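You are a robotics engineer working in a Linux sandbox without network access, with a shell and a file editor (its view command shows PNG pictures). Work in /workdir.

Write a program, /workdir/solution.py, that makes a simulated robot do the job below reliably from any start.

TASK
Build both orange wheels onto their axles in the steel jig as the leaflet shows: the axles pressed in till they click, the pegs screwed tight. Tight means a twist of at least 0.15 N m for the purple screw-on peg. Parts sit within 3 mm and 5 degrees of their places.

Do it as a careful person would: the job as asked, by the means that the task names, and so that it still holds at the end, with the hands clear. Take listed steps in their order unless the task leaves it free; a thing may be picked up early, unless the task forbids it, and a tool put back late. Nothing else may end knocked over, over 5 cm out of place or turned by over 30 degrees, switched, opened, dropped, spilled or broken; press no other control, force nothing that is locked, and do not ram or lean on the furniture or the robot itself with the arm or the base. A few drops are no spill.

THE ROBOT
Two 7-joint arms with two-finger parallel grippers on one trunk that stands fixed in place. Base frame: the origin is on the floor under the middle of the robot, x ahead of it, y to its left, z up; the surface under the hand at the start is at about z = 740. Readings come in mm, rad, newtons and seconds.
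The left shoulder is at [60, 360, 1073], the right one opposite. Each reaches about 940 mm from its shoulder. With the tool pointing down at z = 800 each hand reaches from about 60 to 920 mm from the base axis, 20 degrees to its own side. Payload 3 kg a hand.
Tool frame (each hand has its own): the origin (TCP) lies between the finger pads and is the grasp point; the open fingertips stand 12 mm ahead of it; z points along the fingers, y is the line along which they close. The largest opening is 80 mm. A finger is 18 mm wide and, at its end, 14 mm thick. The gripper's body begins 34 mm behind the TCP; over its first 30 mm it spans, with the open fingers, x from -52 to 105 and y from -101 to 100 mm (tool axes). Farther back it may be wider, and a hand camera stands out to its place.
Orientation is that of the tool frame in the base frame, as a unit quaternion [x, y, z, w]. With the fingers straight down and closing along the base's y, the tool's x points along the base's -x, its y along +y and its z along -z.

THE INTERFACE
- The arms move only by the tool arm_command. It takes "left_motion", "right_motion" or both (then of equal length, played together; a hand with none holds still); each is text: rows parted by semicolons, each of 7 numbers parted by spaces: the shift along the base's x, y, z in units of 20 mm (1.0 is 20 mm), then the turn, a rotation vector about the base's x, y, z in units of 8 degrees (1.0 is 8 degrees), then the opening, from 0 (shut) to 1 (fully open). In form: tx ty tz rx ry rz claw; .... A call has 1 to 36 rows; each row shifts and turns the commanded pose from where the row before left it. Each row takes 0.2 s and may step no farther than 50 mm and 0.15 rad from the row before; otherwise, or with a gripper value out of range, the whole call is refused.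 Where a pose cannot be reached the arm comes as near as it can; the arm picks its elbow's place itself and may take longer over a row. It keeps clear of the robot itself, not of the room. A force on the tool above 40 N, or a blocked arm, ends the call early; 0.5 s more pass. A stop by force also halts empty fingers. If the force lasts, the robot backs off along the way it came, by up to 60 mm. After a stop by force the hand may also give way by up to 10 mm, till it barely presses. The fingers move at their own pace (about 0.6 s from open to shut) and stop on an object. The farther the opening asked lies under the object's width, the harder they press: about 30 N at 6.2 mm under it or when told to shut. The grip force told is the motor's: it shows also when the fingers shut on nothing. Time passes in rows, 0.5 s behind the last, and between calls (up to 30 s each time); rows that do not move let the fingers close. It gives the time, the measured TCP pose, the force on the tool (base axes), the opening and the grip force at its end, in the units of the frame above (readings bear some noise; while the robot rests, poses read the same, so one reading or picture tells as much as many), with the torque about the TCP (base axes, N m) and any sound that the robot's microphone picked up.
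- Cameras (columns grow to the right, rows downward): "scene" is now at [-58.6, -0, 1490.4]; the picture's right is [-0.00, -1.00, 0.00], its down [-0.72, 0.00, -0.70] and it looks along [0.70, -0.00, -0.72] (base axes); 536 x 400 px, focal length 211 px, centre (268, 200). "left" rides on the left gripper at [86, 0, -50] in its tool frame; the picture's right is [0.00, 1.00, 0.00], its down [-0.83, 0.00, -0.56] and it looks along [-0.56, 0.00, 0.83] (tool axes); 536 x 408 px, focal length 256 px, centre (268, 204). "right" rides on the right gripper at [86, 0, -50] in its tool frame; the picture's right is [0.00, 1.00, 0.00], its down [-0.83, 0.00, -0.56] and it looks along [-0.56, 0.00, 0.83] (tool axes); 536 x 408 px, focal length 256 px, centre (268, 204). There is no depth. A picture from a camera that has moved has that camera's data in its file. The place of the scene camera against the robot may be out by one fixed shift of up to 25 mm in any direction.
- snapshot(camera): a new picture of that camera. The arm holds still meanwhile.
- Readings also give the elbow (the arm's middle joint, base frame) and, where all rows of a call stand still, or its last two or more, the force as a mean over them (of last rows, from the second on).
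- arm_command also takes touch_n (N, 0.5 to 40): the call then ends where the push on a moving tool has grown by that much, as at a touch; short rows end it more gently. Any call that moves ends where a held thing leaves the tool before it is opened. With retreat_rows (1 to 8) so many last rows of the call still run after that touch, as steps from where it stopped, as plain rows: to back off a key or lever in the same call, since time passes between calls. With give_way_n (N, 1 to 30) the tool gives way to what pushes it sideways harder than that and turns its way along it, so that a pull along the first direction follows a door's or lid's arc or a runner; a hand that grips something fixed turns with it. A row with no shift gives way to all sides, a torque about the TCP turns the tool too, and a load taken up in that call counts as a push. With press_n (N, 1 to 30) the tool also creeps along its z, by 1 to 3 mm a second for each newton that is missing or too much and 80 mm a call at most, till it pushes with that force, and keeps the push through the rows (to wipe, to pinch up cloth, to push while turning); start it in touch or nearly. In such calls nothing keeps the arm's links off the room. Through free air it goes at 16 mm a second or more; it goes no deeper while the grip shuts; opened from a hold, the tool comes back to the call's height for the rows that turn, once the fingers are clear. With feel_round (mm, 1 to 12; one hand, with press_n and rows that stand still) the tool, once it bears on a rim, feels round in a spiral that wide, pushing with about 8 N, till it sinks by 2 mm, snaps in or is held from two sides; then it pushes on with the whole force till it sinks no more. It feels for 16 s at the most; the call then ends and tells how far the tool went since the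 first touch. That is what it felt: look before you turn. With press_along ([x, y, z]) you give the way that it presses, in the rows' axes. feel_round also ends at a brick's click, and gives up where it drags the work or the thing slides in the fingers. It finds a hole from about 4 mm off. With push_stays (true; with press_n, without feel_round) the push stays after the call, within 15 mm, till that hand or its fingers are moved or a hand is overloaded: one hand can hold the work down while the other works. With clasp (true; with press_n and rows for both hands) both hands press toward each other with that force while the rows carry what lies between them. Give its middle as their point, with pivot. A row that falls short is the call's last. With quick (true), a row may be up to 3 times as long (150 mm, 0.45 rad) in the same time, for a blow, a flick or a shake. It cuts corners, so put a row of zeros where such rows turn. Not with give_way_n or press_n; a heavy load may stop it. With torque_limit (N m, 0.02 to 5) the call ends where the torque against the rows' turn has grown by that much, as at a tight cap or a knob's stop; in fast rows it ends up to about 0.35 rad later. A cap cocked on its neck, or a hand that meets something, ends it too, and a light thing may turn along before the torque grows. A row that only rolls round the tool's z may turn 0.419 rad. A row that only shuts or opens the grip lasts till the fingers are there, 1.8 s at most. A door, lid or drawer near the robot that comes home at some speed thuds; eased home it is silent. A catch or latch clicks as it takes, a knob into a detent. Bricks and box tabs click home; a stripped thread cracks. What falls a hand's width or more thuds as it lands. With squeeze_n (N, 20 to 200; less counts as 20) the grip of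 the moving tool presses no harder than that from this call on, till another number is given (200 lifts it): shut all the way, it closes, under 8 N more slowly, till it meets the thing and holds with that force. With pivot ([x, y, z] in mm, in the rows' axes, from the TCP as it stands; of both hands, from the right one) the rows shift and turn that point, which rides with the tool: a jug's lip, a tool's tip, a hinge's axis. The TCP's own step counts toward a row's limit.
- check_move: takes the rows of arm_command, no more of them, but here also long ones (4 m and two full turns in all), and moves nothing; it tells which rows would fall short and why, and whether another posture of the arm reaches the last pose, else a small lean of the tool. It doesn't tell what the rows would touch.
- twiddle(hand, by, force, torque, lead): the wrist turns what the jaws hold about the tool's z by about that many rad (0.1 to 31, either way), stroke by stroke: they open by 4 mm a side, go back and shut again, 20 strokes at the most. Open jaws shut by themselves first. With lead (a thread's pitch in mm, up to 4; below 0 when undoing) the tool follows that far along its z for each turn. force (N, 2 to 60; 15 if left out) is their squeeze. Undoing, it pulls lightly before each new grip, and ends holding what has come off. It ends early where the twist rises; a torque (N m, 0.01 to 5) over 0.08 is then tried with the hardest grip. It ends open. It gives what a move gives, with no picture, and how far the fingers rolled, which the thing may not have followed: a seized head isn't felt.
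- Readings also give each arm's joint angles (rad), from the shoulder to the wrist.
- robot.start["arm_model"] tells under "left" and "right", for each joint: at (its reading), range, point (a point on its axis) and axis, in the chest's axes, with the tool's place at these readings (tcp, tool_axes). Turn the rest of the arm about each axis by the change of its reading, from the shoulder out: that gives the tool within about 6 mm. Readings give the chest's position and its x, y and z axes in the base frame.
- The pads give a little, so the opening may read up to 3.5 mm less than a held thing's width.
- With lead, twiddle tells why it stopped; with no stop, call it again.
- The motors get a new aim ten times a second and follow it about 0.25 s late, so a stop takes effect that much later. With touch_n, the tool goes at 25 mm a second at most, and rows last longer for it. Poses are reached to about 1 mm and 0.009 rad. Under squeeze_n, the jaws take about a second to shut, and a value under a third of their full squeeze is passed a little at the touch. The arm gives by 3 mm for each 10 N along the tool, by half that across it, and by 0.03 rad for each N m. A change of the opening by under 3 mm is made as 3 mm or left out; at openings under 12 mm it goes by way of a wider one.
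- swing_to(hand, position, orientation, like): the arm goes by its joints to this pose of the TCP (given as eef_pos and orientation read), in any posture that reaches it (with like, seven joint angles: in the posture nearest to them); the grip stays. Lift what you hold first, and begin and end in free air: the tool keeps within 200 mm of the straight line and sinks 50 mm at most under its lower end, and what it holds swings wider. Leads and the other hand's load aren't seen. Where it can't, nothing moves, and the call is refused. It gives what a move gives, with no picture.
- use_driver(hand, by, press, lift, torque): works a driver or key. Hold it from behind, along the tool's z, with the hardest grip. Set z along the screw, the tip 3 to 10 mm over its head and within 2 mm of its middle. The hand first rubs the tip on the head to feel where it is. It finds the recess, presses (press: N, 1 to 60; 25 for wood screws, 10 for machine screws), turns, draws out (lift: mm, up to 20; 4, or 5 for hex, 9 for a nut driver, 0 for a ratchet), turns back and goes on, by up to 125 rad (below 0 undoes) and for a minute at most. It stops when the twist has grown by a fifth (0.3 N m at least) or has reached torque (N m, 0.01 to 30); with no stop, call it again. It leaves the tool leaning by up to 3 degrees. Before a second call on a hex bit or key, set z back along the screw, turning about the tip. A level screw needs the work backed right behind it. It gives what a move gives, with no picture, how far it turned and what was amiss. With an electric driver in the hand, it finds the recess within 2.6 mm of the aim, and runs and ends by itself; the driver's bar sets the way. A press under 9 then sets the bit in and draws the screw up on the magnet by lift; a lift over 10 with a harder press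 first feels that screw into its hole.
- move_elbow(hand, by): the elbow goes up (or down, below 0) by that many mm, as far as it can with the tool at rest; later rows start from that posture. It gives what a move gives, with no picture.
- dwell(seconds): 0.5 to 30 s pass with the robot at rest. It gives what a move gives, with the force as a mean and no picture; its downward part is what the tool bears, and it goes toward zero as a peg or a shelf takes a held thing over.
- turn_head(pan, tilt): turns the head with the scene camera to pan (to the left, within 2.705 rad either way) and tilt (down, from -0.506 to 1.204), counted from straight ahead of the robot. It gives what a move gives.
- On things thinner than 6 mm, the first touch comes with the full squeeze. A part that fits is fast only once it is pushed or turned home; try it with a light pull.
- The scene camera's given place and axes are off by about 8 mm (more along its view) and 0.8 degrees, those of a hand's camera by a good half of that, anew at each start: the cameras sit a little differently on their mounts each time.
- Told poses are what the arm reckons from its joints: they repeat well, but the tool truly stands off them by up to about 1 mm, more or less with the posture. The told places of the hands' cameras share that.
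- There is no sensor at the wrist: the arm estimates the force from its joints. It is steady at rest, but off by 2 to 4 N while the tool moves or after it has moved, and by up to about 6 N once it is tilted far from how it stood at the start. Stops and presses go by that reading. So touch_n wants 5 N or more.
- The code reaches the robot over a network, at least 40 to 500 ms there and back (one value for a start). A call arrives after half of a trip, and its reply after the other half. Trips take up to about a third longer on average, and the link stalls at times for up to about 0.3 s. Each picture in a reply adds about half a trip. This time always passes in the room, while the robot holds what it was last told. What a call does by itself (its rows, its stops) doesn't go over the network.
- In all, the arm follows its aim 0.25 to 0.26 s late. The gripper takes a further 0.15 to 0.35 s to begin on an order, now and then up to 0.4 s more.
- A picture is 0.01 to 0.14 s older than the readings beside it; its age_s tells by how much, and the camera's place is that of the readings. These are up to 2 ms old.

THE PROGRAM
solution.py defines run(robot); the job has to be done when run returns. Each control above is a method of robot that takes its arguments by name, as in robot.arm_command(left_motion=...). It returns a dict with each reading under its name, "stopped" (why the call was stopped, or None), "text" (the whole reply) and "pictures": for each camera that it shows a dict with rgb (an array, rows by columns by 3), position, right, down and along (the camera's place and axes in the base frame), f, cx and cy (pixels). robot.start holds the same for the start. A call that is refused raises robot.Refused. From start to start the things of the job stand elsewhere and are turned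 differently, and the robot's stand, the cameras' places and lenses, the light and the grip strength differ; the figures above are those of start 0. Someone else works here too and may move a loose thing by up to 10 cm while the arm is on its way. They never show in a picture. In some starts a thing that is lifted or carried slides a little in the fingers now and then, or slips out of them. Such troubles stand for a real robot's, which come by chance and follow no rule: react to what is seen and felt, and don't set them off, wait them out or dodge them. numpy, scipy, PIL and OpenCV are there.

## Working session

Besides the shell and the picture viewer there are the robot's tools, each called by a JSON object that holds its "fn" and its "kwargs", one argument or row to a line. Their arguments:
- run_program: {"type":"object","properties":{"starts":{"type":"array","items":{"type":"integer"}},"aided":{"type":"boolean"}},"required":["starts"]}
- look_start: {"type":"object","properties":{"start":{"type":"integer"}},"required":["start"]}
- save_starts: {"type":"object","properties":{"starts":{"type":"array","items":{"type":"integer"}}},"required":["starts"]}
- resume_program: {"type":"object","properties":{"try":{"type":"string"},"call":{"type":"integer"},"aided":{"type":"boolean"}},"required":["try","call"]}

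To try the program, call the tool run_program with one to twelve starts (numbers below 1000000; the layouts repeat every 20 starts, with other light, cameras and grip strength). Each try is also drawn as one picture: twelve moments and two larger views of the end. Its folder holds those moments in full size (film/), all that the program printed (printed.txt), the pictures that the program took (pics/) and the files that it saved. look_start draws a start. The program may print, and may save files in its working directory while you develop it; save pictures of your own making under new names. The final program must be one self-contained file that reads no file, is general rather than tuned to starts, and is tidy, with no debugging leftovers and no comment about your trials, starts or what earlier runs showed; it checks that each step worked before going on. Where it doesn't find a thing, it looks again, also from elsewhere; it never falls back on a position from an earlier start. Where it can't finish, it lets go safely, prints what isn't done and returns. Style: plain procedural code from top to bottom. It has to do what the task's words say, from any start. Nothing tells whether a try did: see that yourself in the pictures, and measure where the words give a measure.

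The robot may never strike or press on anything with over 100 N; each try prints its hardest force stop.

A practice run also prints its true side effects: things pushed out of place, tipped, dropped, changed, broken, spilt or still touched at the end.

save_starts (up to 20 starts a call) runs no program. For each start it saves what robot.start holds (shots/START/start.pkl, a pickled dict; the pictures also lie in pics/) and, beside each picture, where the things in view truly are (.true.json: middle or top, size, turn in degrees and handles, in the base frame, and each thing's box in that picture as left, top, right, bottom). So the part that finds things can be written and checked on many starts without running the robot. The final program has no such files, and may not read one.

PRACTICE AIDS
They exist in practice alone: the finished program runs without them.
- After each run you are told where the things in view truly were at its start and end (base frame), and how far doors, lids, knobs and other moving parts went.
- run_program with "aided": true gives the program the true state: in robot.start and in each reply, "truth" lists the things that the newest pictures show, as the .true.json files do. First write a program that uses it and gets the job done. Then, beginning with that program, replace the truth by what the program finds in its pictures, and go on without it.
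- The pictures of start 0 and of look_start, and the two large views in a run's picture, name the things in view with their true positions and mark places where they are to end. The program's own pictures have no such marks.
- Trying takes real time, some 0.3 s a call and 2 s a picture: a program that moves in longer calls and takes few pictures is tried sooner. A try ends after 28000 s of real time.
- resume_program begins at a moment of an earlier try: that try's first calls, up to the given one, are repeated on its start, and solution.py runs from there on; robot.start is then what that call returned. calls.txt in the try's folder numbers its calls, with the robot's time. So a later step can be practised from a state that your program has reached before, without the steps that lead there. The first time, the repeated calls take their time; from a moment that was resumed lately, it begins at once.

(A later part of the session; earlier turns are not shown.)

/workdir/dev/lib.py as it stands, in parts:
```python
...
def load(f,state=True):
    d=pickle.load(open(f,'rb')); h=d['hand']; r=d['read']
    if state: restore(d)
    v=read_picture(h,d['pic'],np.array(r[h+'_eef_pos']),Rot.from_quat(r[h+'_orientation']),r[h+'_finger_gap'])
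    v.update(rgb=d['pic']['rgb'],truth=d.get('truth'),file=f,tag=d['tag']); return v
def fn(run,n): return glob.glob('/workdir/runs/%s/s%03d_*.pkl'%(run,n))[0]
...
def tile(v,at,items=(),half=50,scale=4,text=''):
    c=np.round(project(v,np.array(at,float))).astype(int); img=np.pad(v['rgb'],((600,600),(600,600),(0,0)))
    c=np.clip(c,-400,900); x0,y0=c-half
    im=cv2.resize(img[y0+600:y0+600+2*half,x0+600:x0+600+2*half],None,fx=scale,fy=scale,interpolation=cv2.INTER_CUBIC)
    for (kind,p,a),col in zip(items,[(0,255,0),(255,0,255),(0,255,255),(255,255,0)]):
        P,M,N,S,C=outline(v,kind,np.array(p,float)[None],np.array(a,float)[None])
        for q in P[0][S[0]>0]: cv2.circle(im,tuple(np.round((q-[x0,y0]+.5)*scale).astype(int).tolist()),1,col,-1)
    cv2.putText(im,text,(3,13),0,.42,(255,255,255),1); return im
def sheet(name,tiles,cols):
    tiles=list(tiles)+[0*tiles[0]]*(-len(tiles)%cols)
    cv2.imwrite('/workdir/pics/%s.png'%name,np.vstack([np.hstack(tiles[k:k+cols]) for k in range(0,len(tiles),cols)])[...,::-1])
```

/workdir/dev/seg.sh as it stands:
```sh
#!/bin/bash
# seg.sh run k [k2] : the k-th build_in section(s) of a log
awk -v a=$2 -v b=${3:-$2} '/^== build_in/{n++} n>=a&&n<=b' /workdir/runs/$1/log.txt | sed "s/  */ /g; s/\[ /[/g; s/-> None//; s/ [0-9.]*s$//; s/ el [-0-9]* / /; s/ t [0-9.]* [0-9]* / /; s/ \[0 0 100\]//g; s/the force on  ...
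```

```bash
cd /workdir/dev && sed -n 940,1340p main.py
```

```text
        while not is_clear(place + Z * up, posture, gap, part):
            up += 10
        travel(hand, place + Z * (up + 40 * part["loose"]), posture, gap)
        if part["loose"]:
            come_down(hand, part, place + Z * up, posture, gap)
        views.append(look(hand))
    return views


def draw_aside(hand, part):
    """Draws a part that cannot be gripped where it lies to open ground, under the shut fingertips."""
    points = round_about(part)
    top = part["place"] + Z * under(part["kind"], -part["axis"][2])
    turns = [pointing(yaw * DEG, lean * DEG) for yaw in range(0, 360, 15) for lean in (0, 15, -15, -30, -42)]
    poses = [(top - FINGERTIP * turn.apply(Z), turn) for turn in turns]
    poses.sort(key=lambda pose: awkwardness(hand, *pose, 0, points) + 100 * pose[1].apply(Z)[2])
    ways = sorted(heading(np.arange(0, 360, 20) * DEG) * 35, key=lambda way: max(0, overhang(top + way).max() + 30)
                  - sum(apart(points, top + share * way).min() for share in (.3, .6, 1)))
    for way, (place, turn) in itertools.product(ways[:4], poses[:20]):
        if all(is_clear(place + share * way - Z * 5, turn, 0, part) for share in (0, .5, 1)):
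            break
    else:
        raise Trouble("the fingers do not get at it")
    part.update(lost=True, hindered=[])
    travel(hand, place + Z * 20, turn, 0)
    shift(hand, -Z * 25, step=3, touch_n=5)
    shift(hand, way, step=3, press_n=5, press_along=[0, 0, -1])
    shift(hand, Z * 20, step=5)


def reach_over(hand, part, stack):
    """Brings the open fingers just over a part. Gives the pose that grips it."""
    kind, gap, trusted = part["kind"], opening(part["kind"]), False
    for _ in range(5):
        if part["loose"] and len(part["hindered"]) > 1:
            break
        grip, _ = plan_grip(hand, part, stack)
        part["hindered"].append(grip_pose(part, *grip)[1])      # it counts as such until it has worked
        if locate(look_closely(hand, part, *grip_pose(part, *grip)), part):
            place, turn = grip_pose(part, *grip)
            if part["loose"] and not is_clear(place, turn, gap, part):
                break
            over = part["place"][2] + under(kind, -part["axis"][2]) + FINGERTIP
            come_down(hand, part, at_height(place, max(over, place[2]) + 8), turn, gap)
            if trusted or not part["loose"] or is_still_there(look(hand), part):
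                return place, turn
            trusted = True
        part["hindered"].pop()
    else:
        part.update(lost=True, missed=part["missed"] + [part["place"]] * is_plain(kind))
        raise Trouble("it does not keep still")
    draw_aside(hand, part)
    raise Trouble("it lay where the fingers had no room")


def pick_up(hand, part, stack):
    """Grips a part, checks the grip by its width, and notes how the part sits in the hand."""
    kind = part["kind"]
    width, gap = KINDS[kind]["grip"][0], opening(kind)
    make_room(hand)
    place, turn = reach_over(hand, part, stack)
    if move(hand, [(place, turn, gap)], 5, touch_n=6):
        if reading(hand, "eef_pos")[2] > place[2] + (2 if kind == "wheel" else 3.5):
            part["lost"] = len(part["hindered"]) > 1 and not part["loose"]
            raise Trouble("something is in the way of the fingers")
        shift(hand, Z * 1.5)
    set_jaws(hand, 0)
    if not -4.5 < reading(hand, "finger_gap") - width < 3:
        part["lost"] = True
        part["missed"] += [part["place"]] * int(reading(hand, "finger_gap") < 3)
        set_jaws(hand, gap)
        raise Trouble("the fingers did not close on it")
    tcp, turn = pose_of(hand)
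    ARMS[hand]["load"] = dict(part=part, place=turn.inv().apply(part["place"] - tcp) * (1, 0, 1),
                              axis=unit(turn.inv().apply(part["axis"]) * (1, 0, 1)))
    part.update(missed=[], hindered=[])


def is_still_there(view, part):
    """Whether a part shows at its place about as well as anywhere round it."""
    near = np.array(list(itertools.product(np.linspace(-1.2, 1.2, 5), repeat=2)))
    offsets = np.vstack([near, RANDOM.normal(size=(400, 2)) * 4])
    scores = likeness([view], part["kind"], part["place"] + offsets @ [X, Y], part["axis"])
    return scores[:len(near)].max() > max(.8 * KINDS[part["kind"]]["sure"], scores.max() - .1)


def check_load(view, knocked):
    """Sees whether the held part has slid between the pads and, if it is large or was knocked, tipped."""
    load = ARMS[view["hand"]]["load"]
    kind, turn = load["part"]["kind"], view["turn"]
    view = dict(view, free=np.pad(np.ones_like(view["free"][3:-3, 3:-3]), 3))
    down = unit(turn.inv().apply(-Z) * (1, 0, 1))
    ways = np.ones(3) if knocked or kind in ("wheel", "peg") else X

    def moved(changes):
        return (load["place"] + changes[:, :2] @ [down, np.cross(Y, down)],
                Rot.from_rotvec(changes[:, 2:] * Y).apply(load["axis"]))

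    def score(changes):
        places, axes = moved(changes * ways)
        doubt = np.log1p((changes / (1.5, .3, .03)) ** 2) @ (.015, .05, .025) * KINDS[kind]["sure"]
        return likeness([view], kind, view["tcp"] + turn.apply(places), turn.apply(axes)) - doubt

    seeds = RANDOM.normal(size=(2500, 3)) * (6 + KINDS[kind]["grip"][1] / 2, 1, .1) * np.linspace(0, 1.5, 2500)[:, None]
    seeds[:, 0] = abs(seeds[:, 0])
    change, _ = climb(score, seeds * ways, (.7, .4, .03))
    change *= ways * (abs(change) > (.9, 1.2, 2 * DEG if kind == "wheel" else 4 * DEG))
    (load["place"],), (load["axis"],) = moved(change[None])


def let_go(hand, gap):
    """Opens the fingers; the part is taken to stay where it is."""
    load, (tcp, turn) = ARMS[hand]["load"], pose_of(hand)
    load["part"].update(place=tcp + turn.apply(load["place"]), axis=turn.apply(load["axis"]), loose=True)
    ARMS[hand]["load"] = None
    set_jaws(hand, gap)


def set_down(hand):
    """Sets the held part on the table: upright if the hand can turn that far, or else lying."""
    load = ARMS[hand]["load"]
    part, kind = load["part"], load["part"]["kind"]
    points, gap = obstacles(part), min(80, opening(kind) + (0 if kind == "wheel" else 12))
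    steady = .8 * np.arctan2(*KINDS[kind]["size"]) / DEG      # a part less askew than this rights itself
    options = []
    for floor, sign in itertools.product(bare_places(hand), (1, -1)[:1 + is_two_sided(kind)]):
        slant = np.arctan2(sign * load["axis"][0], -sign * load["axis"][2])
        tilts = np.r_[np.linspace(0, slant, 25), slant - np.sign(slant) * np.pi / 2].clip(-1.3, 1.3)
        for yaw, tilt in itertools.product((-120, -90, -60, 60, 90, 120), tilts):
            turn = pointing(outward(hand, floor) + yaw * DEG, -tilt)
            place = floor + Z * under(kind, np.cos(slant - tilt)) - turn.apply(load["place"])
            place[2] = max(place[2], floor[2] + 3 - turn.apply(corners(0)[:8])[:, 2].min())
            askew = abs(slant - tilt) / DEG
            cost = 20 * askew / steady if askew < steady else 40 + abs(askew - 90) + abs(abs(yaw) - 90)
            options.append((cost + awkwardness(hand, place, turn, gap, points), place, turn, askew < steady))
    if not options:
        raise Trouble("there is no room to set it down")
    _, place, turn, upright = min(options, key=lambda option: option[0])
    travel(hand, place + Z * 25, turn, rest=1)
    shift(hand, -Z * 26, step=2, touch_n=5)
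    let_go(hand, gap)
    shift(hand, -turn.apply(Z) * 45, step=15)
    part["axis"] = Z if upright else unit(part["axis"] * (1, 1, 0))
    part["place"] = at_height(part["place"], BOARD["place"][2] - BOARD_THICK + under(kind, part["axis"][2]))


def lower_here(hand):
    """Lowers the held part onto what is under it, and lets go."""
    drop = ARMS[hand]["place"][2] - BOARD["place"][2]
    shift(hand, -Z * drop, step=3, touch_n=6)
    let_go(hand, opening(ARMS[hand]["load"]["part"]["kind"]))
    shift(hand, Z * 80, step=15)


# ---------------------------------------------------------------------------------------------
# Building
# ---------------------------------------------------------------------------------------------
def plan_stack(colour, spacer):
    """What goes onto the axle of that colour, in the leaflet's order, with the height of each part's foot."""
    socket, axle = all_of(f"{colour} socket")[0], f"{colour} axle"
    mouth = socket["place"] + Z * KINDS[socket["kind"]]["size"][1]
    steps, level = [(axle, mouth[2] - SOCKET_DEPTH)], mouth[2] - SOCKET_DEPTH + HEAD_THICK
    for kind in (spacer, "bearing", "core tube", "bearing", spacer, "peg"):
        steps.append((kind, level))
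        level += 2 * KINDS[kind]["size"][1]
    steps.insert(4, ("wheel", steps[2][1]))
    socket["stack"] = dict(name=axle, place=mouth, steps=steps, mark=socket, hand=hand_for(mouth), done=0,
                           tip=steps[0][1] + 2 * KINDS[axle]["size"][1])
    return socket["stack"]


def sight_stack(view, stack):
    """Corrects where an axle stands, by the uppermost thing round it that shows well."""
    kind, height = stack["mark"]["kind"], stack["mark"]["place"][2]
    place, score = fit_level([view], kind, at_height(stack["place"], height), 1.5)
    if score > KINDS[kind]["sure"] and apart(place, stack["place"]) < 4:
        stack["place"] = at_height(.3 * stack["place"] + .7 * place, stack["place"][2])


def holding_at(hand, stack, foot, yaw=0):
    """The pose that holds the load upright on the line of an axle, its foot at that height."""
    load, turn = ARMS[hand]["load"], ARMS[hand]["turn"]
    turn = Rot.from_rotvec(Z * yaw) * swing(turn.apply(load["axis"]), Z) * turn
    return at_height(stack["place"], foot + KINDS[load["part"]["kind"]]["size"][1]) - turn.apply(load["place"]), turn


def foot_of_load(hand):
    load, (tcp, turn) = ARMS[hand]["load"], pose_of(hand)
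    return tcp + turn.apply(load["place"] - load["axis"] * KINDS[load["part"]["kind"]]["size"][1])


def put_on(hand, stack, seat):
    """Slips the held part over the axle, or presses a held axle into its socket, and lets go."""
    part = ARMS[hand]["load"]["part"]
    kind, clicks = part["kind"], NOW["clicks"]
    mouth = stack["place"][2] if "axle" in kind else stack["tip"]
    points = obstacles(part, stack)
    yaw = min(np.arange(-180, 180, 15) * DEG, key=lambda yaw: abs(yaw) / DEG / 10 + awkwardness(
        hand, *holding_at(hand, stack, depths(hand, stack, seat)[0], yaw), opening(kind), points))
    for attempt in range(4):
        above = 12 if is_two_sided(kind) else 25
        travel(hand, *holding_at(hand, stack, mouth + above, 0 if attempt else yaw))
        view = look(hand)
        if kind != "silver axle":       # it mirrors what is round it, and is placed by touch alone
            check_load(view, attempt > 0)
        if kind not in ("wheel", "peg"):
            sight_stack(view, stack)
        near = mouth + (20 if "axle" in kind else 4)
        move(hand, [(*holding_at(hand, stack, near), 0)], 20)
        aside = np.clip(stack["place"] - foot_of_load(hand), -2, 2) * (.6, .6, 0)
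        goal, enough = depths(hand, stack, seat)
        place, turn = holding_at(hand, stack, near)
        move(hand, [(place + aside - Z * down, turn, 0) for down in (2, near - goal)], 4, touch_n=9)
        for _ in range(2):
            if foot_of_load(hand)[2] > enough and NOW["clicks"] <= clicks:
                press(hand, 10, feel_round=3 + attempt)
        if "axle" in kind:
            for force in (17, 22, 27):
                if NOW["clicks"] <= clicks:
                    press(hand, force)
        if NOW["clicks"] > clicks if "axle" in kind else foot_of_load(hand)[2] < enough:
            let_go(hand, opening(kind))
            return
        shift(hand, Z * (mouth + above - foot_of_load(hand)[2]), step=10)
    raise Trouble("it does not go on")


def depths(hand, stack, seat):
    """How low the held part's foot is to be brought, and how low it must come to be safely on."""
    kind = ARMS[hand]["load"]["part"]["kind"]
    if "axle" in kind or kind == "wheel":
        return seat - 1, seat + 3
    if kind == "peg":
        return stack["tip"] - THREAD_LEAD_IN - 2, stack["tip"] - THREAD_LEAD_IN + 1.2
    top = max(foot + 2 * KINDS[below]["size"][1] for below, foot in stack["steps"][1:stack["done"]] + [(kind, 0)])
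    tcp_over_foot = holding_at(hand, stack, 0)[0][2]
    goal = max(max(seat, top) + max(0, 16 - tcp_over_foot), stack["tip"] - PALM - tcp_over_foot)
    return goal, max(goal + 2, stack["tip"] - 2 * KINDS[kind]["size"][1] - 6)


def height_on_axle(hand, stack, kind, seat):
    """Looks from above at how far over its seat a part is on an axle. Gives None if it is not there."""
    arm, half = ARMS[hand], KINDS[kind]["size"][1]
    place = at_height(arm["place"], stack["tip"] + (80 if kind == "peg" else 40))
    move(hand, [(place - Z * 10, arm["turn"], arm["gap"]), (place, arm["turn"], max(arm["gap"], 45))], 30, 3)
    view = look(hand)

    def score(poses):
        doubt = np.log1p((poses[:, [0, 1, 3, 4]] / (.6, .6, .03, .03)) ** 2).sum(1) * .04
        places = at_height(stack["place"], seat + half) + poses[:, :3]
        return likeness([view], kind, places, unit(Z + poses[:, 3:] @ [X, Y])) - doubt

    seeds = RANDOM.normal(size=(1500, 5)) * (.6, .6, 0, .1, .1) * RANDOM.uniform(0, 1.5, (1500, 1))
    seeds[:, 2] = RANDOM.uniform(-2, stack["tip"] - seat + 1, len(seeds))
    pose, best = climb(score, seeds, (.4, .4, .7, .02, .02))
    return pose[2] if best > .7 * KINDS[kind]["sure"] else None


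def push_down(hand, stack, kind, seat):
    """Pushes a ring that hangs on an axle down with the fingertips, one on either side of the axle."""
    top = max(seat + 2 * KINDS[kind]["size"][1] + FINGERTIP - 1, stack["tip"] - PALM)
    travel(hand, at_height(stack["place"], stack["tip"] + 32), ARMS[hand]["turn"], 22 if kind == "wheel" else 10)
    shift(hand, Z * (top - ARMS[hand]["place"][2]), step=4, touch_n=12)


def is_seated(hand, part, stack, seat, felt):
    """Checks that a part has come down onto its seat; felt tells that it was let go safely on the axle."""
    kind = part["kind"]
    if "axle" in kind:
        return felt
    for limit in (2.5, 3.5, 6):
        over = height_on_axle(hand, stack, kind, seat)
        if over is None:
            return felt
        if kind == "peg" or over < limit:
            return True
        push_down(hand, stack, kind, seat)
    part.update(place=at_height(stack["place"], seat + over + KINDS[kind]["size"][1]), axis=Z, loose=True, lost=False)
    return False


def build_in(stack, kind, seat):
    """Gets one part onto its axle, looking for it and standing it up again as often as need be."""
    left = BOARD["axes"][1] * SIDE[stack["hand"]]
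    part = max((thing for thing in all_of(kind) if not thing["stack"]), key=lambda thing: thing["place"] @ left)
    hand = stack["hand"]
    for _ in range(16):
        if NOW["knocks"] > 4:
            raise Trouble("the arms keep running into something")
        if part["lost"]:
            seek(part)
        try:
            if ARMS[hand]["load"]:
                set_down(hand)
                continue
            hand = choose_hand(part, stack)
            pick_up(hand, part, stack)
            if not is_upright(part):
                continue
            put_on(hand, stack, seat)
            felt = True
        except Trouble as trouble:
            print(f"The {kind} for the {stack['name']}: {trouble}.")
            if not part["lost"] or apart(part["place"], stack["place"]) > 25:
                continue
            felt = False
        if is_seated(hand, part, stack, seat, felt):
            part.update(place=at_height(stack["place"], seat + KINDS[kind]["size"][1]), axis=Z, stack=stack, lost=False)
            if kind != "core tube" and "axle" not in kind:
                stack["mark"] = part
            return part
    raise Trouble(f"the {kind} does not get onto the {stack['name']}")


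def screw_tight(stack, peg, seat):
    """Turns the peg down its thread till the twist has risen and the peg is seen to sit on the spacer."""
    hand, half = stack["hand"], KINDS["peg"]["size"][1]
    over = stack["tip"] - THREAD_LEAD_IN - seat
    make_room(hand)
    for limit in (2.2, 2.6, 3, 3):
        peg["place"] = at_height(stack["place"], seat + over + half)
        travel(hand, peg["place"] + Z * (half + 40), pointing(outward(hand, peg["place"])), opening("peg"))
        sight_stack(look(hand), stack)
        turn = ARMS[hand]["turn"]
        top = at_height(stack["place"], seat + over + 2 * half)
        move(hand, [(top + Z * 20, turn, opening("peg"))], 20)
        move(hand, [(top - Z * 10, turn, opening("peg"))], 5, touch_n=6)
        for _ in range(3):
            stopped = note(NOW["robot"].twiddle(hand=hand, by=20, force=20, torque=TWIST, lead=THREAD_PITCH))
            if stopped:
                break
        forget_aim(hand)
        set_jaws(hand, opening("peg"))
        over = height_on_axle(hand, stack, "peg", seat)
        if over is None:
            break
        if "rose to the torque" in stopped and over < limit:
            peg["place"] = at_height(stack["place"], seat + half)
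            return
    raise Trouble(f"the peg on the {stack['name']} does not get tight")


def keep_home(stacks):
    """If an axle has been heard to pop out, presses on one after the other till it has clicked in again."""
    built = [stack for stack in stacks if stack["done"]]
    for stack in built:
        if NOW["clicks"] < len(built):
            hand, pegged = stack["hand"], stack["mark"]["kind"] == "peg"
            height = stack["mark"]["place"][2] + KINDS["peg"]["size"][1] if pegged else stack["tip"]
            top = at_height(stack["place"], height)
            make_room(hand)
            travel(hand, top + Z * (FINGERTIP + 20), pointing(outward(hand, top)), 10 * pegged)
            shift(hand, -Z * 22, step=4, touch_n=8)
            press(hand, 25)
    if NOW["clicks"] < len(built):
        raise Trouble("an axle has come out of its socket")


def clear_hands():
    """Sets down what is still held, and takes both hands away from the work."""
    for hand in SIDE:
        for get_rid in (set_down, lower_here):
            with contextlib.suppress(Trouble, NOW["robot"].Refused):
                if ARMS[hand]["load"]:
                    get_rid(hand)
        with contextlib.suppress(Trouble, NOW["robot"].Refused):
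            if BOARD:
                park(hand)


def run(robot):
    for known in (NOW, ARMS, MOUNT, BOARD, THINGS):
        known.clear()
    NOW.update(robot=robot, readings=robot.start, clicks=0, knocks=0)
    for hand in SIDE:
        ARMS[hand] = dict(gap=min(80., float(reading(hand, "finger_gap"))), load=None, parked=False, short=0)
        forget_aim(hand)
    stacks = []
    try:
        find_board()
        take_stock()
        stacks = [plan_stack("silver", "gold spacer"), plan_stack("black", "red spacer")]
        for step, stack in itertools.product(range(len(stacks[0]["steps"])), stacks):
            kind, seat = stack["steps"][step]
            part = build_in(stack, kind, seat)
            if kind == "peg":
                screw_tight(stack, part, seat)
            stack["done"] += 1
            keep_home(stacks)
        print("Both wheels are built, the axles have clicked in and the pegs are tight.")
    except (Trouble, robot.Refused) as trouble:
        print(f"Stopped: {trouble}.")
        for stack in stacks:
            missing = [kind for kind, _ in stack["steps"][stack["done"]:]]
            print(f"Not done on the {stack['name']}: {', '.join(missing) or 'nothing'}.")
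        if not stacks:
            print("Neither wheel is built.")
    clear_hands()
```

```bash
cd /workdir/dev && cat tail.py lib.py ed.py; ./seg.sh 021_start125 5 | head -120
```

```text
# ---- development only ----
import pickle as _pk, time as _time, traceback as _tb, builtins as _b, sys as _sys
np.set_printoptions(precision=1, suppress=True, linewidth=220)
_D = dict(n=0, calls=0, t=_time.time())
def _log(*a):
    with open('log.txt', 'a') as f: _b.print(*a, file=f)
def print(*a):
    _log('PRINT', *a); _b.print(*a)
def _short(x):
    if isinstance(x, dict):
        return ('<%s %s %s>' % (x['kind'], x['place'], (x['axis'] * 100).round().astype(int)) if 'kind' in x else '<%s %s>' % (x['name'][:6], x['place'][:2]) if 'steps' in x else 'v%s' % x.get('n'))
    if isinstance(x, (list, tuple)): return '(' + ' '.join(_short(y) for y in x) + ')'
    if isinstance(x, (float, np.floating)): return '%.2f' % x
    return str(x)
def _wrap(name, extra=None):
    f = globals()[name]
    def g(*a, **k):
        t = _time.process_time(); before = _short(a)
        if name in ('build_in', 'seek', 'set_down', 'screw_tight', 'push_down', 'draw_aside'): _log('==', name, before)
        r = f(*a, **k)
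        _log('  #', name, before, '->', _short(r), extra(*a) if extra else '', '%.1fs' % (_time.process_time() - t))
        return r
    globals()[name] = g
def _true(v, kind, p):
    c = [t for t in (_D.get('truth') or []) if all(w in t['name'] for w in kind.split()) and (kind != 'wheel' or 'scooter' in t['name'])]
    if not c: return ''
    t = min(c, key=lambda t: np.linalg.norm(t['centre'] - p)); return 'TRUE %s tilt %s' % (np.r_[t['centre'][:2], np.mean(t['foot_top_z'])], t['tilt'])
def _load(v, k=0):
    l = ARMS[v['hand']]['load']; p = v['tcp'] + v['turn'].apply(l['place'])
    return '%s %.1f deg at %s %s' % (l['place'], np.arctan2(l['axis'][0], -l['axis'][2]) / DEG, p, _true(v, l['part']['kind'], p))
for _n, _e in dict(build_in=None, seek=lambda p: _short(p) + _true(0, p['kind'], p['place']), set_down=None, draw_aside=None, screw_tight=None, push_down=None, calibrate=None, find_loose=None, plan_grip=None,
                   locate=lambda v, p: _short(p) + ' %.2f ' % likeness(v, p['kind'], p['place'], p['axis'])[0] + _true(v, p['kind'], p['place']), is_still_there=None, check_load=_load,
                   pick_up=lambda h, p, s: '%s %.1f deg' % (ARMS[h]['load']['place'], np.arctan2(ARMS[h]['load']['axis'][0], -ARMS[h]['load']['axis'][2]) / DEG),
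                   sight_stack=lambda v, s: _short(s) + ' %.2f' % likeness([v], s['mark']['kind'], at_height(s['place'], s['mark']['place'][2]))[0], height_on_axle=None,
                   take_stock=lambda: '%s %s' % (BOARD['place'], [(t['kind'][:8], t['place'].round(1).tolist()) for t in THINGS if t['kind'] not in ('pin', 'plate')])).items():
    _wrap(_n, _e)
_look = look
def look(hand):
    v = _look(hand); v['n'] = _D['n']; return v
class _Robot:
    def __init__(s, robot): s.r = robot; s.start = {k: v for k, v in robot.start.items() if k != 'truth'}; s.Refused = robot.Refused
    def snapshot(s, camera):
        r = s.r.snapshot(camera=camera); _D['n'] += 1; _D['calls'] += 1; _D['truth'] = r.get('truth')
        tag = _sys._getframe(3).f_code.co_name.replace('_', '')
        state = dict(ARMS=ARMS, MOUNT=MOUNT, THINGS=THINGS, BOARD={k: v for k, v in BOARD.items() if k != 'views'})
        _pk.dump(dict(pic=r['pictures'][camera], hand=camera, tag=tag, read={k: v for k, v in NOW['readings'].items() if k != 'pictures'}, truth=r.get('truth'), state=state), open('s%03d_%s.pkl' % (_D['n'], tag), 'wb'))
        return r
    def __getattr__(s, name):
        def call(**k):
            r = getattr(s.r, name)(**k); _D['calls'] += 1
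            h = k.get('hand') or ('left' if 'left_motion' in k else 'right'); p = np.array(r[h + '_eef_pos'])
            l = ARMS[h]['load']; R = Rot.from_quat(r[h + '_orientation'])
            _log(_D['calls'], h[0], {a: b for a, b in k.items() if 'motion' not in a and 'along' not in a and a != 'hand'} or '', p, 'e', p - ARMS[h]['place'], 'F', r[h + '_wrist_force'], 'g', r[h + '_finger_gap'],
                 'foot %s' % (p + R.apply(l['place'] - l['axis'] * KINDS[l['part']['kind']]['size'][1])) if l else '', 'el %d' % r[h + '_elbow'][1], 't', r['time_s'], '%.0f' % (_time.time() - _D['t']),
                 (r['stopped'] or '').split('): ')[-1][:60], *['%s=%s' % (a, r[a]) for a in ('heard', 'fingers rolled', 'strokes') if a in r])
            _pk.dump((_D['calls'], {a: r[a] for a in r if 'joint' in a or 'elbow' in a or 'eef' in a}), open('joints.pkl', 'ab'))
            return r
        return call
_run = run
def run(robot):
    _D['key'] = robot.start['left_eef_pos']; _D['noise'] = int(robot.start['pictures']['scene']['rgb'].sum()); _pk.dump(robot.start['arm_model'], open('model.pkl', 'wb'))
    try: _run(_Robot(robot))
    except Exception: _log(_tb.format_exc()); raise
import sys,os; sys.path.insert(0,'/workdir/dev')
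import main,pickle,glob,time,copy
from main import *
cv2.setNumThreads(1)
np.set_printoptions(precision=1,suppress=True,linewidth=220)
def restore(d):
    st=copy.deepcopy(d['state'])
    for k in('ARMS','MOUNT','BOARD'):
        getattr(main,k).clear(); getattr(main,k).update(st[k])
    THINGS[:]=st['THINGS']
def load(f,state=True):
    d=pickle.load(open(f,'rb')); h=d['hand']; r=d['read']
    if state: restore(d)
    v=read_picture(h,d['pic'],np.array(r[h+'_eef_pos']),Rot.from_quat(r[h+'_orientation']),r[h+'_finger_gap'])
    v.update(rgb=d['pic']['rgb'],truth=d.get('truth'),file=f,tag=d['tag']); return v
def fn(run,n): return glob.glob('/workdir/runs/%s/s%03d_*.pkl'%(run,n))[0]
def true(v,kind,p=None):
    c=[t for t in (v['truth'] or []) if all(w in t['name'] for w in kind.split()) and (kind!='wheel' or 'scooter' in t['name'])]
    c=[(np.r_[t['centre'][:2],np.mean(t['foot_top_z'])],t['tilt']) for t in c]
    return c if p is None else min(c,key=lambda t:np.linalg.norm(t[0]-p),default=None)
def tile(v,at,items=(),half=50,scale=4,text=''):
    c=np.round(project(v,np.array(at,float))).astype(int); img=np.pad(v['rgb'],((600,600),(600,600),(0,0)))
    c=np.clip(c,-400,900); x0,y0=c-half
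    im=cv2.resize(img[y0+600:y0+600+2*half,x0+600:x0+600+2*half],None,fx=scale,fy=scale,interpolation=cv2.INTER_CUBIC)
    for (kind,p,a),col in zip(items,[(0,255,0),(255,0,255),(0,255,255),(255,255,0)]):
        P,M,N,S,C=outline(v,kind,np.array(p,float)[None],np.array(a,float)[None])
        for q in P[0][S[0]>0]: cv2.circle(im,tuple(np.round((q-[x0,y0]+.5)*scale).astype(int).tolist()),1,col,-1)
    cv2.putText(im,text,(3,13),0,.42,(255,255,255),1); return im
def sheet(name,tiles,cols):
    tiles=list(tiles)+[0*tiles[0]]*(-len(tiles)%cols)
    cv2.imwrite('/workdir/pics/%s.png'%name,np.vstack([np.hstack(tiles[k:k+cols]) for k in range(0,len(tiles),cols)])[...,::-1])
S=open('/workdir/dev/main.py').read()
def rep(a,b,n=1):
    global S
    assert S.count(a)==n,(S.count(a),a); S=S.replace(a,b)
def fun(name,new):
    global S
    i=S.index('\ndef %s('%name)+1; j=S.find('\n\n\n',i); j=len(S) if j<0 else j+1
    S=S[:i]+(new.strip('\n')+'\n'+S[j:] if new else S[j+2:])
def save():
    import ast; ast.parse(S); open('/workdir/dev/main.py','w').write(S)
== build_in (<silver [716. 156.6]> bearing 790.90)
81 r [669.9 -228.4 920.5] e [0.1 -0.2 -0.4] F [0.3, -1.6, -1.7] g 45.1 
 # plan_grip (left <bearing [670.6 351.5 762.4]> <silver [716. 156.6]>) -> ((-0.01 0.00 0) 0.00)
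82 l [670.9 350.9 821.9] e [0.3 -0.6 0. ] F [-1.5, 0.2, 1.5] g 47.9 
 # locate ((v23) <bearing [670.6 351.5 762.4]>) -> True <bearing [670.3 351.2 762.4]> 1.21
84 l [670.6 351.2 785.5] e [0.3 0. -0.2] F [-0.4, -1.0, 0.1] g 33.9 
85 l {touch_n: 6} [670.9 351.1 767.3] e [0.6 -0.1 0.4] F [-0.5, 1.1, 0.7] g 33.9 
86 l [670.6 351.2 767.1] e [0.3 0. 0.2] F [-0.6, -0.1, 1.0] g 21.0 
 # pick_up (left <bearing [670.6 351.5 762.4]> <silver [716. 156.6]>)  [0.3 -0. 4.7] 0.1 deg
87 l [712. 178.7 862.4] e [-4.3 22.1 7.3] F [1.7, 1.9, 0.5] g 0.0 foot [711.7 178.7 854.2] the held thing left the tool; the commanded pose is now the 
PRINT The bearing for the silver axle: it slipped out of the fingers.
88 l [711.8 178.4 874.8] e [-0.2 -0.3 -0.1] F [0.2, -0.7, 1.6] g 45.1 
 # height_on_axle (left <silver [716. 156.6]> bearing 790.90) 
== seek (<bearing [712. 178.7 862.4]>)
90 l [755.9 151. 901.1] e [0.1 0.5 0.2] F [0.8, -0.8, 0.2] g 80.1 
 # find_loose ((v25) <bearing [712. 178.7 862.4]>) -> ([692.4 237.6 760.8] [0. 1. 0.] 0.67)
92 l [679.6 412.3 921.1] e [-0.3 0.6 0.2] F [-0.8, -0.1, 0.2] g 80.1 
93 r [753.6 30.9 900.4] e [-0.3 0.4 -0.5] F [1.1, -0.3, -0.1] g 80.1 
 # find_loose ((v25 v26) <bearing [712. 178.7 862.4]>) -> ([712. 178.7 862.4] [0. 0. 1.] 0)
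95 r [669.3 -228.7 920.8] e [-0.5 -0.5 -0.1] F [1.1, -1.1, -0.5] g 80.1 
96 l [749.3 340.2 886. ] e [0.5 -0.4 0.1] F [1.2, 2.0, 0.1] g 80.1 
 # find_loose ((v25 v26 v27) <bearing [712. 178.7 862.4]>) -> ([692. 237. 761.9] [0. -1. 0.] 0.81)
 # seek (<bearing [712. 178.7 862.4]>)  <bearing [692. 237. 761.9] [2 -100 1]>
 # plan_grip (left <bearing [692. 237. 761.9] [2 -100 1]> <silver [716. 156.6]>) -> ((-0.19 0.00 0) 88.13)
98 l [692.1 237.3 893.3] e [0.1 0.3 -0.5] F [-1.5, -0.4, -0.5] g 70.0 
99 l {touch_n: 10} [691.9 237.6 854.2] e [-0.1 0.6 0.4] F [1.4, 0.2, 0.0] g 70.0 
101 l [691.8 237.3 858.9] e [-0.2 0.3 0.1] F [-0.1, 0.7, 0.9] g 47.0 
102 l {touch_n: 10} [692.1 236.7 818.9] e [0.1 -0.3 0.1] F [-0.5, 1.1, 0.8] g 47.0 
 # locate ((v28 v29) <bearing [692. 237. 761.9] [2 -100 1]>) -> True <bearing [691.9 236.9 762.4] [-1 -100 2]> 0.74
104 l {touch_n: 10} [691.6 236.7 793.2] e [-0.3 -0.2 -0.1] F [-0.2, -0.2, 1.7] g 33.9 
 # is_still_there (v30 <bearing [691.9 236.9 762.4] [-1 -100 2]>) -> True
106 l {touch_n: 6} [691.2 237.2 770. ] e [-0.7 0.3 5.6] F [0.1, 1.1, 0.3] g 33.9 TOUCH
PRINT The bearing for the silver axle: something is in the way of the fingers.
 # plan_grip (left <bearing [691.9 236.9 762.4] [-1 -100 2]> <silver [716. 156.6]>) -> ((0.07 -0.70 0) 91.75)
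107 l [691.9 236.9 896.7] e [0. 0. -0.6] F [0.5, 1.8, -0.4] g 70.0 
108 l {touch_n: 10} [692. 236.8 857.3] e [0.1 -0.1 -0. ] F [0.0, 0.5, 0.1] g 70.0 
110 l [691.3 237.3 862.4] e [-0.6 0.4 0.1] F [1.8, 0.1, 0.6] g 47.0 
111 l {touch_n: 10} [691.5 237.4 822.7] e [-0.4 0.5 0.4] F [-0.3, -0.5, 0.7] g 47.0 
 # find_loose ((v31 v32) <bearing [691.9 236.9 762.4] [-1 -100 2]>) -> ([691.9 236.9 762.4] [-0. -1. 0.] 0)
PRINT The bearing for the silver axle: it is not where it was.
== seek (<bearing [691.9 236.9 762.4] [-1 -100 2]>)
113 l [756.6 150.5 901. ] e [0.8 -0. 0.1] F [-1.0, 0.5, -0.6] g 80.1 
 # find_loose ((v33) <bearing [691.9 236.9 762.4] [-1 -100 2]>) -> ([691.9 236.9 762.4] [-0. -1. 0.] 0)
115 l [749.5 340.6 886.2] e [0.7 -0. 0.3] F [-1.8, -0.8, 0.7] g 80.1 
 # find_loose ((v33 v34) <bearing [691.9 236.9 762.4] [-1 -100 2]>) -> ([691.9 236.9 762.4] [-0. -1. 0.] 0)
117 l [699.6 361.6 941.6] e [0.5 0.2 0.7] F [0.1, 0.4, 0.4] g 80.1 
 # find_loose ((v33 v34 v35) <bearing [691.9 236.9 762.4] [-1 -100 2]>) -> ([691.9 236.9 762.4] [-0. -1. 0.] 0)
119 l [578.4 323.6 991. ] e [-0.1 0.3 0.1] F [0.7, -0.8, 0.8] g 80.1 
 # find_loose ((v34 v35 v36) <bearing [691.9 236.9 762.4] [-1 -100 2]>) -> ([691.9 236.9 762.4] [-0. -1. 0.] 0)
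121 l [760.3 391. 890.8] e [0.7 0.5 -0.1] F [-0.7, 0.0, -0.5] g 80.1 
 # find_loose ((v35 v36 v37) <bearing [691.9 236.9 762.4] [-1 -100 2]>) -> ([691.9 236.9 762.4] [-0. -1. 0.] 0)
123 l [698.4 291.3 911.1] e [0.4 -0.1 0.2] F [1.3, 0.2, -0.1] g 80.1 
 # find_loose ((v36 v37 v38) <bearing [691.9 236.9 762.4] [-1 -100 2]>) -> ([691.9 236.9 762.4] [-0. -1. 0.] 0)
125 l [680.7 411.6 921.2] e [0.8 -0.1 0.3] F [-0.6, -0.9, 1.4] g 80.1 
126 r [753.4 31.1 901.2] e [-0.5 0.6 0.3] F [1.3, -0.6, -0.5] g 80.1 
 # find_loose ((v37 v38 v39) <bearing [691.9 236.9 762.4] [-1 -100 2]>) -> ([691.9 236.9 762.4] [-0. -1. 0.] 0)
128 r [669.6 -228.2 920.8] e [-0.2 -0. -0.1] F [0.8, -0.2, -0.7] g 80.1 
129 l [827.5 239.6 950.9] e [0.3 0.2 0. ] F [0.2, 0.4, 1.5] g 80.1 
 # find_loose ((v38 v39 v40) <bearing [691.9 236.9 762.4] [-1 -100 2]>) -> ([691.9 236.9 762.4] [-0. -1. 0.] 0)
131 l [715. 91.3 1011.3] e [0.2 0.1 0.4] F [0.8, -0.5, -0.3] g 80.1 
 # find_loose ((v39 v40 v41) <bearing [691.9 236.9 762.4] [-1 -100 2]>) -> ([691.9 236.9 762.4] [-0. -1. 0.] 0)
133 l [679.5 412. 921. ] e [-0.4 0.3 0.1] F [0.1, 0.3, 0.8] g 80.1 
134 r [713. 89.7 1010.2] e [-1.8 -1.5 -0.7] F [0.0, -1.1, 0.5] g 80.1 
 # find_loose ((v40 v41 v42) <bearing [691.9 236.9 762.4] [-1 -100 2]>) -> ([691.9 236.9 762.4] [-0. -1. 0.] 0)
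136 r [669.4 -228.6 920.8] e [-0.4 -0.4 -0.1] F [-0.3, -1.0, 0.4] g 80.1 
137 l [585.5 123.9 920.7] e [0.2 0.7 -0.2] F [-0.4, -0.4, 1.6] g 80.1 
 # find_loose ((v41 v42 v43) <bearing [691.9 236.9 762.4] [-1 -100 2]>) -> ([691.9 236.9 762.4] [-0. -1. 0.] 0)
139 l [819.2 390.2 1050.9] e [-0.4 0.7 0. ] F [1.1, 0.6, -0.2] g 80.1 
 # find_loose ((v42 v43 v44) <bearing [691.9 236.9 762.4] [-1 -100 2]>) -> ([691.9 236.9 762.4] [-0. -1. 0.] 0)
141 l [679.8 412.2 921.3] e [-0.1 0.5 0.4] F [0.8, 0.7, -0.1] g 80.1 
142 r [583.9 63.2 920.5] e [-0.5 -0. -0.4] F [0.0, -0.5, -0.4] g 80.1 
 # find_loose ((v43 v44 v45) <bearing [691.9 236.9 762.4] [-1 -100 2]>) -> ([691.9 236.9 762.4] [-0. -1. 0.] 0)
144 r [570.9 -136.7 990.9] e [-0.3 -0.1 0. ] F [1.1, -0.3, -0.9] g 80.1 
 # find_loose ((v44 v45 v46) <bearing [691.9 236.9 762.4] [-1 -100 2]>) -> ([691.9 236.9 762.4] [-0. -1. 0.] 0)
146 r [740.6 -159.3 885.6] e [-0.3 -0. -0.3] F [0.4, 0.0, -0.3] g 80.1 
 # find_loose ((v45 v46 v47) <bearing [691.9 236.9 762.4] [-1 -100 2]>) -> ([691.9 236.9 762.4] [-0. -1. 0.] 0)
148 r [669.9 -228.1 920.8] e [0.1 0.1 -0.1] F [0.7, -0.7, -0.5] g 80.1 
149 l [631.7 492.5 950.8] e [0.5 -0. -0.1] F [0.9, 0.5, 2.0] g 80.1 
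 # find_loose ((v46 v47 v48) <bearing [691.9 236.9 762.4] [-1 -100 2]>) -> ([691.9 236.9 762.4] [-0. -1. 0.] 0)
151 l [680.2 412.4 920.8] e [0.3 0.7 -0.1] F [-0.3, 0.1, 2.4] g 80.1 
152 r [690.1 -177.9 940.9] e [-0.5 0.6 0. ] F [-0.6, -0.9, 0.6] g 80.1 
 # find_loose ((v47 v48 v49) <bearing [691.9 236.9 762.4] [-1 -100 2]>) -> ([691.9 236.9 762.4] [-0. -1. 0.] 0)
154 r [669. -227.8 920.2] e [-0.8 0.4 -0.7] F [0.4, 0.3, -1.8] g 80.1 
155 l [801.6 490.2 981.1] e [0.5 0.4 0.2] F [0.6, 1.3, 0.3] g 80.1 
 # find_loose ((v48 v49 v50) <bearing [691.9 236.9 762.4] [-1 -100 2]>) -> ([691.9 236.9 762.4] [-0. -1. 0.] 0)
157 l [680.1 412.1 921. ] e [0.2 0.4 0.1] F [-0.3, 0.4, 0.3] g 80.1 
158 r [750.3 -209.3 890.4] e [0.2 0.1 -0.5] F [-1.0, -1.1, 0.2] g 80.1 
 # find_loose ((v49 v50 v51) <bearing [691.9 236.9 762.4] [-1 -100 2]>) -> ([691.9 236.9 762.4] [-0. -1. 0.] 0)
160 r [822. -60. 950.5] e [-0.5 0.6 -0.4] F [0.1, -0.7, -1.0] g 80.1 
 # find_loose ((v50 v51 v52) <bearing [691.9 236.9 762.4] [-1 -100 2]>) -> ([691.9 236.9 762.4] [-0. -1. 0.] 0)
162 r [690.7 -108.5 910.6] e [-1. 0. -0.3] F [0.6, 0.7, 0.4] g 80.1 
 # find_loose ((v51 v52 v53) <bearing [691.9 236.9 762.4] [-1 -100 2]>) -> ([691.9 236.9 762.4] [-0. -1. 0.] 0)
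164 r [809.6 -209.8 1050.8] e [-0.5 0.6 -0.1] F [0.3, -1.3, -0.7] g 80.1 
 # find_loose ((v52 v53 v54) <bearing [691.9 236.9 762.4] [-1 -100 2]>) -> ([691.9 236.9 762.4] [-0. -1. 0.] 0)
166 r [618.5 -306.7 951.1] e [-0.1 0.7 0.2] F [0.7, -1.1, -0.1] g 80.1 
 # find_loose ((v53 v54 v55) <bearing [691.9 236.9 762.4] [-1 -100 2]>) -> ([691.9 236.9 762.4] [-0. -1. 0.] 0)
168 r [787.8 -308.9 980.8] e [-0.7 1.2 -0.1] F [-0.1, 0.0, 0.4] g 80.1 
 # find_loose ((v54 v55 v56) <bearing [691.9 236.9 762.4] [-1 -100 2]>) -> ([691.9 236.9 762.4] [-0. -1. 0.] 0)
PRINT Stopped: the bearing is not to be seen.
PRINT Not done on the silver axle: bearing, core tube, wheel, bearing, gold spacer, peg.
PRINT Not done on the black axle: bearing, core tube, wheel, bearing, red spacer, peg.
170 r [669.7 -228. 920.3] e [-0.1 0.2 -0.6] F [0.5, -0.9, -0.6] g 80.1 
```

```bash
cd /workdir/dev && export OMP_NUM_THREADS=1 OPENBLAS_NUM_THREADS=1 && ls ../runs/021_start125 | grep -v pkl; cat > t30.py <<'E'
from lib import *
T=[]
for n in (25,27,28,29,30,31,32,33):
    v=load(fn('021_start125',n))
    T.append(tile(v,[691.9,236.9,762.4],[],half=90,scale=2,text=str(n)))
sheet('a',T,4)
E
python t30.py
```

```text
calls.txt
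film
film.png
log.txt
pics
printed.txt
solution.py
```

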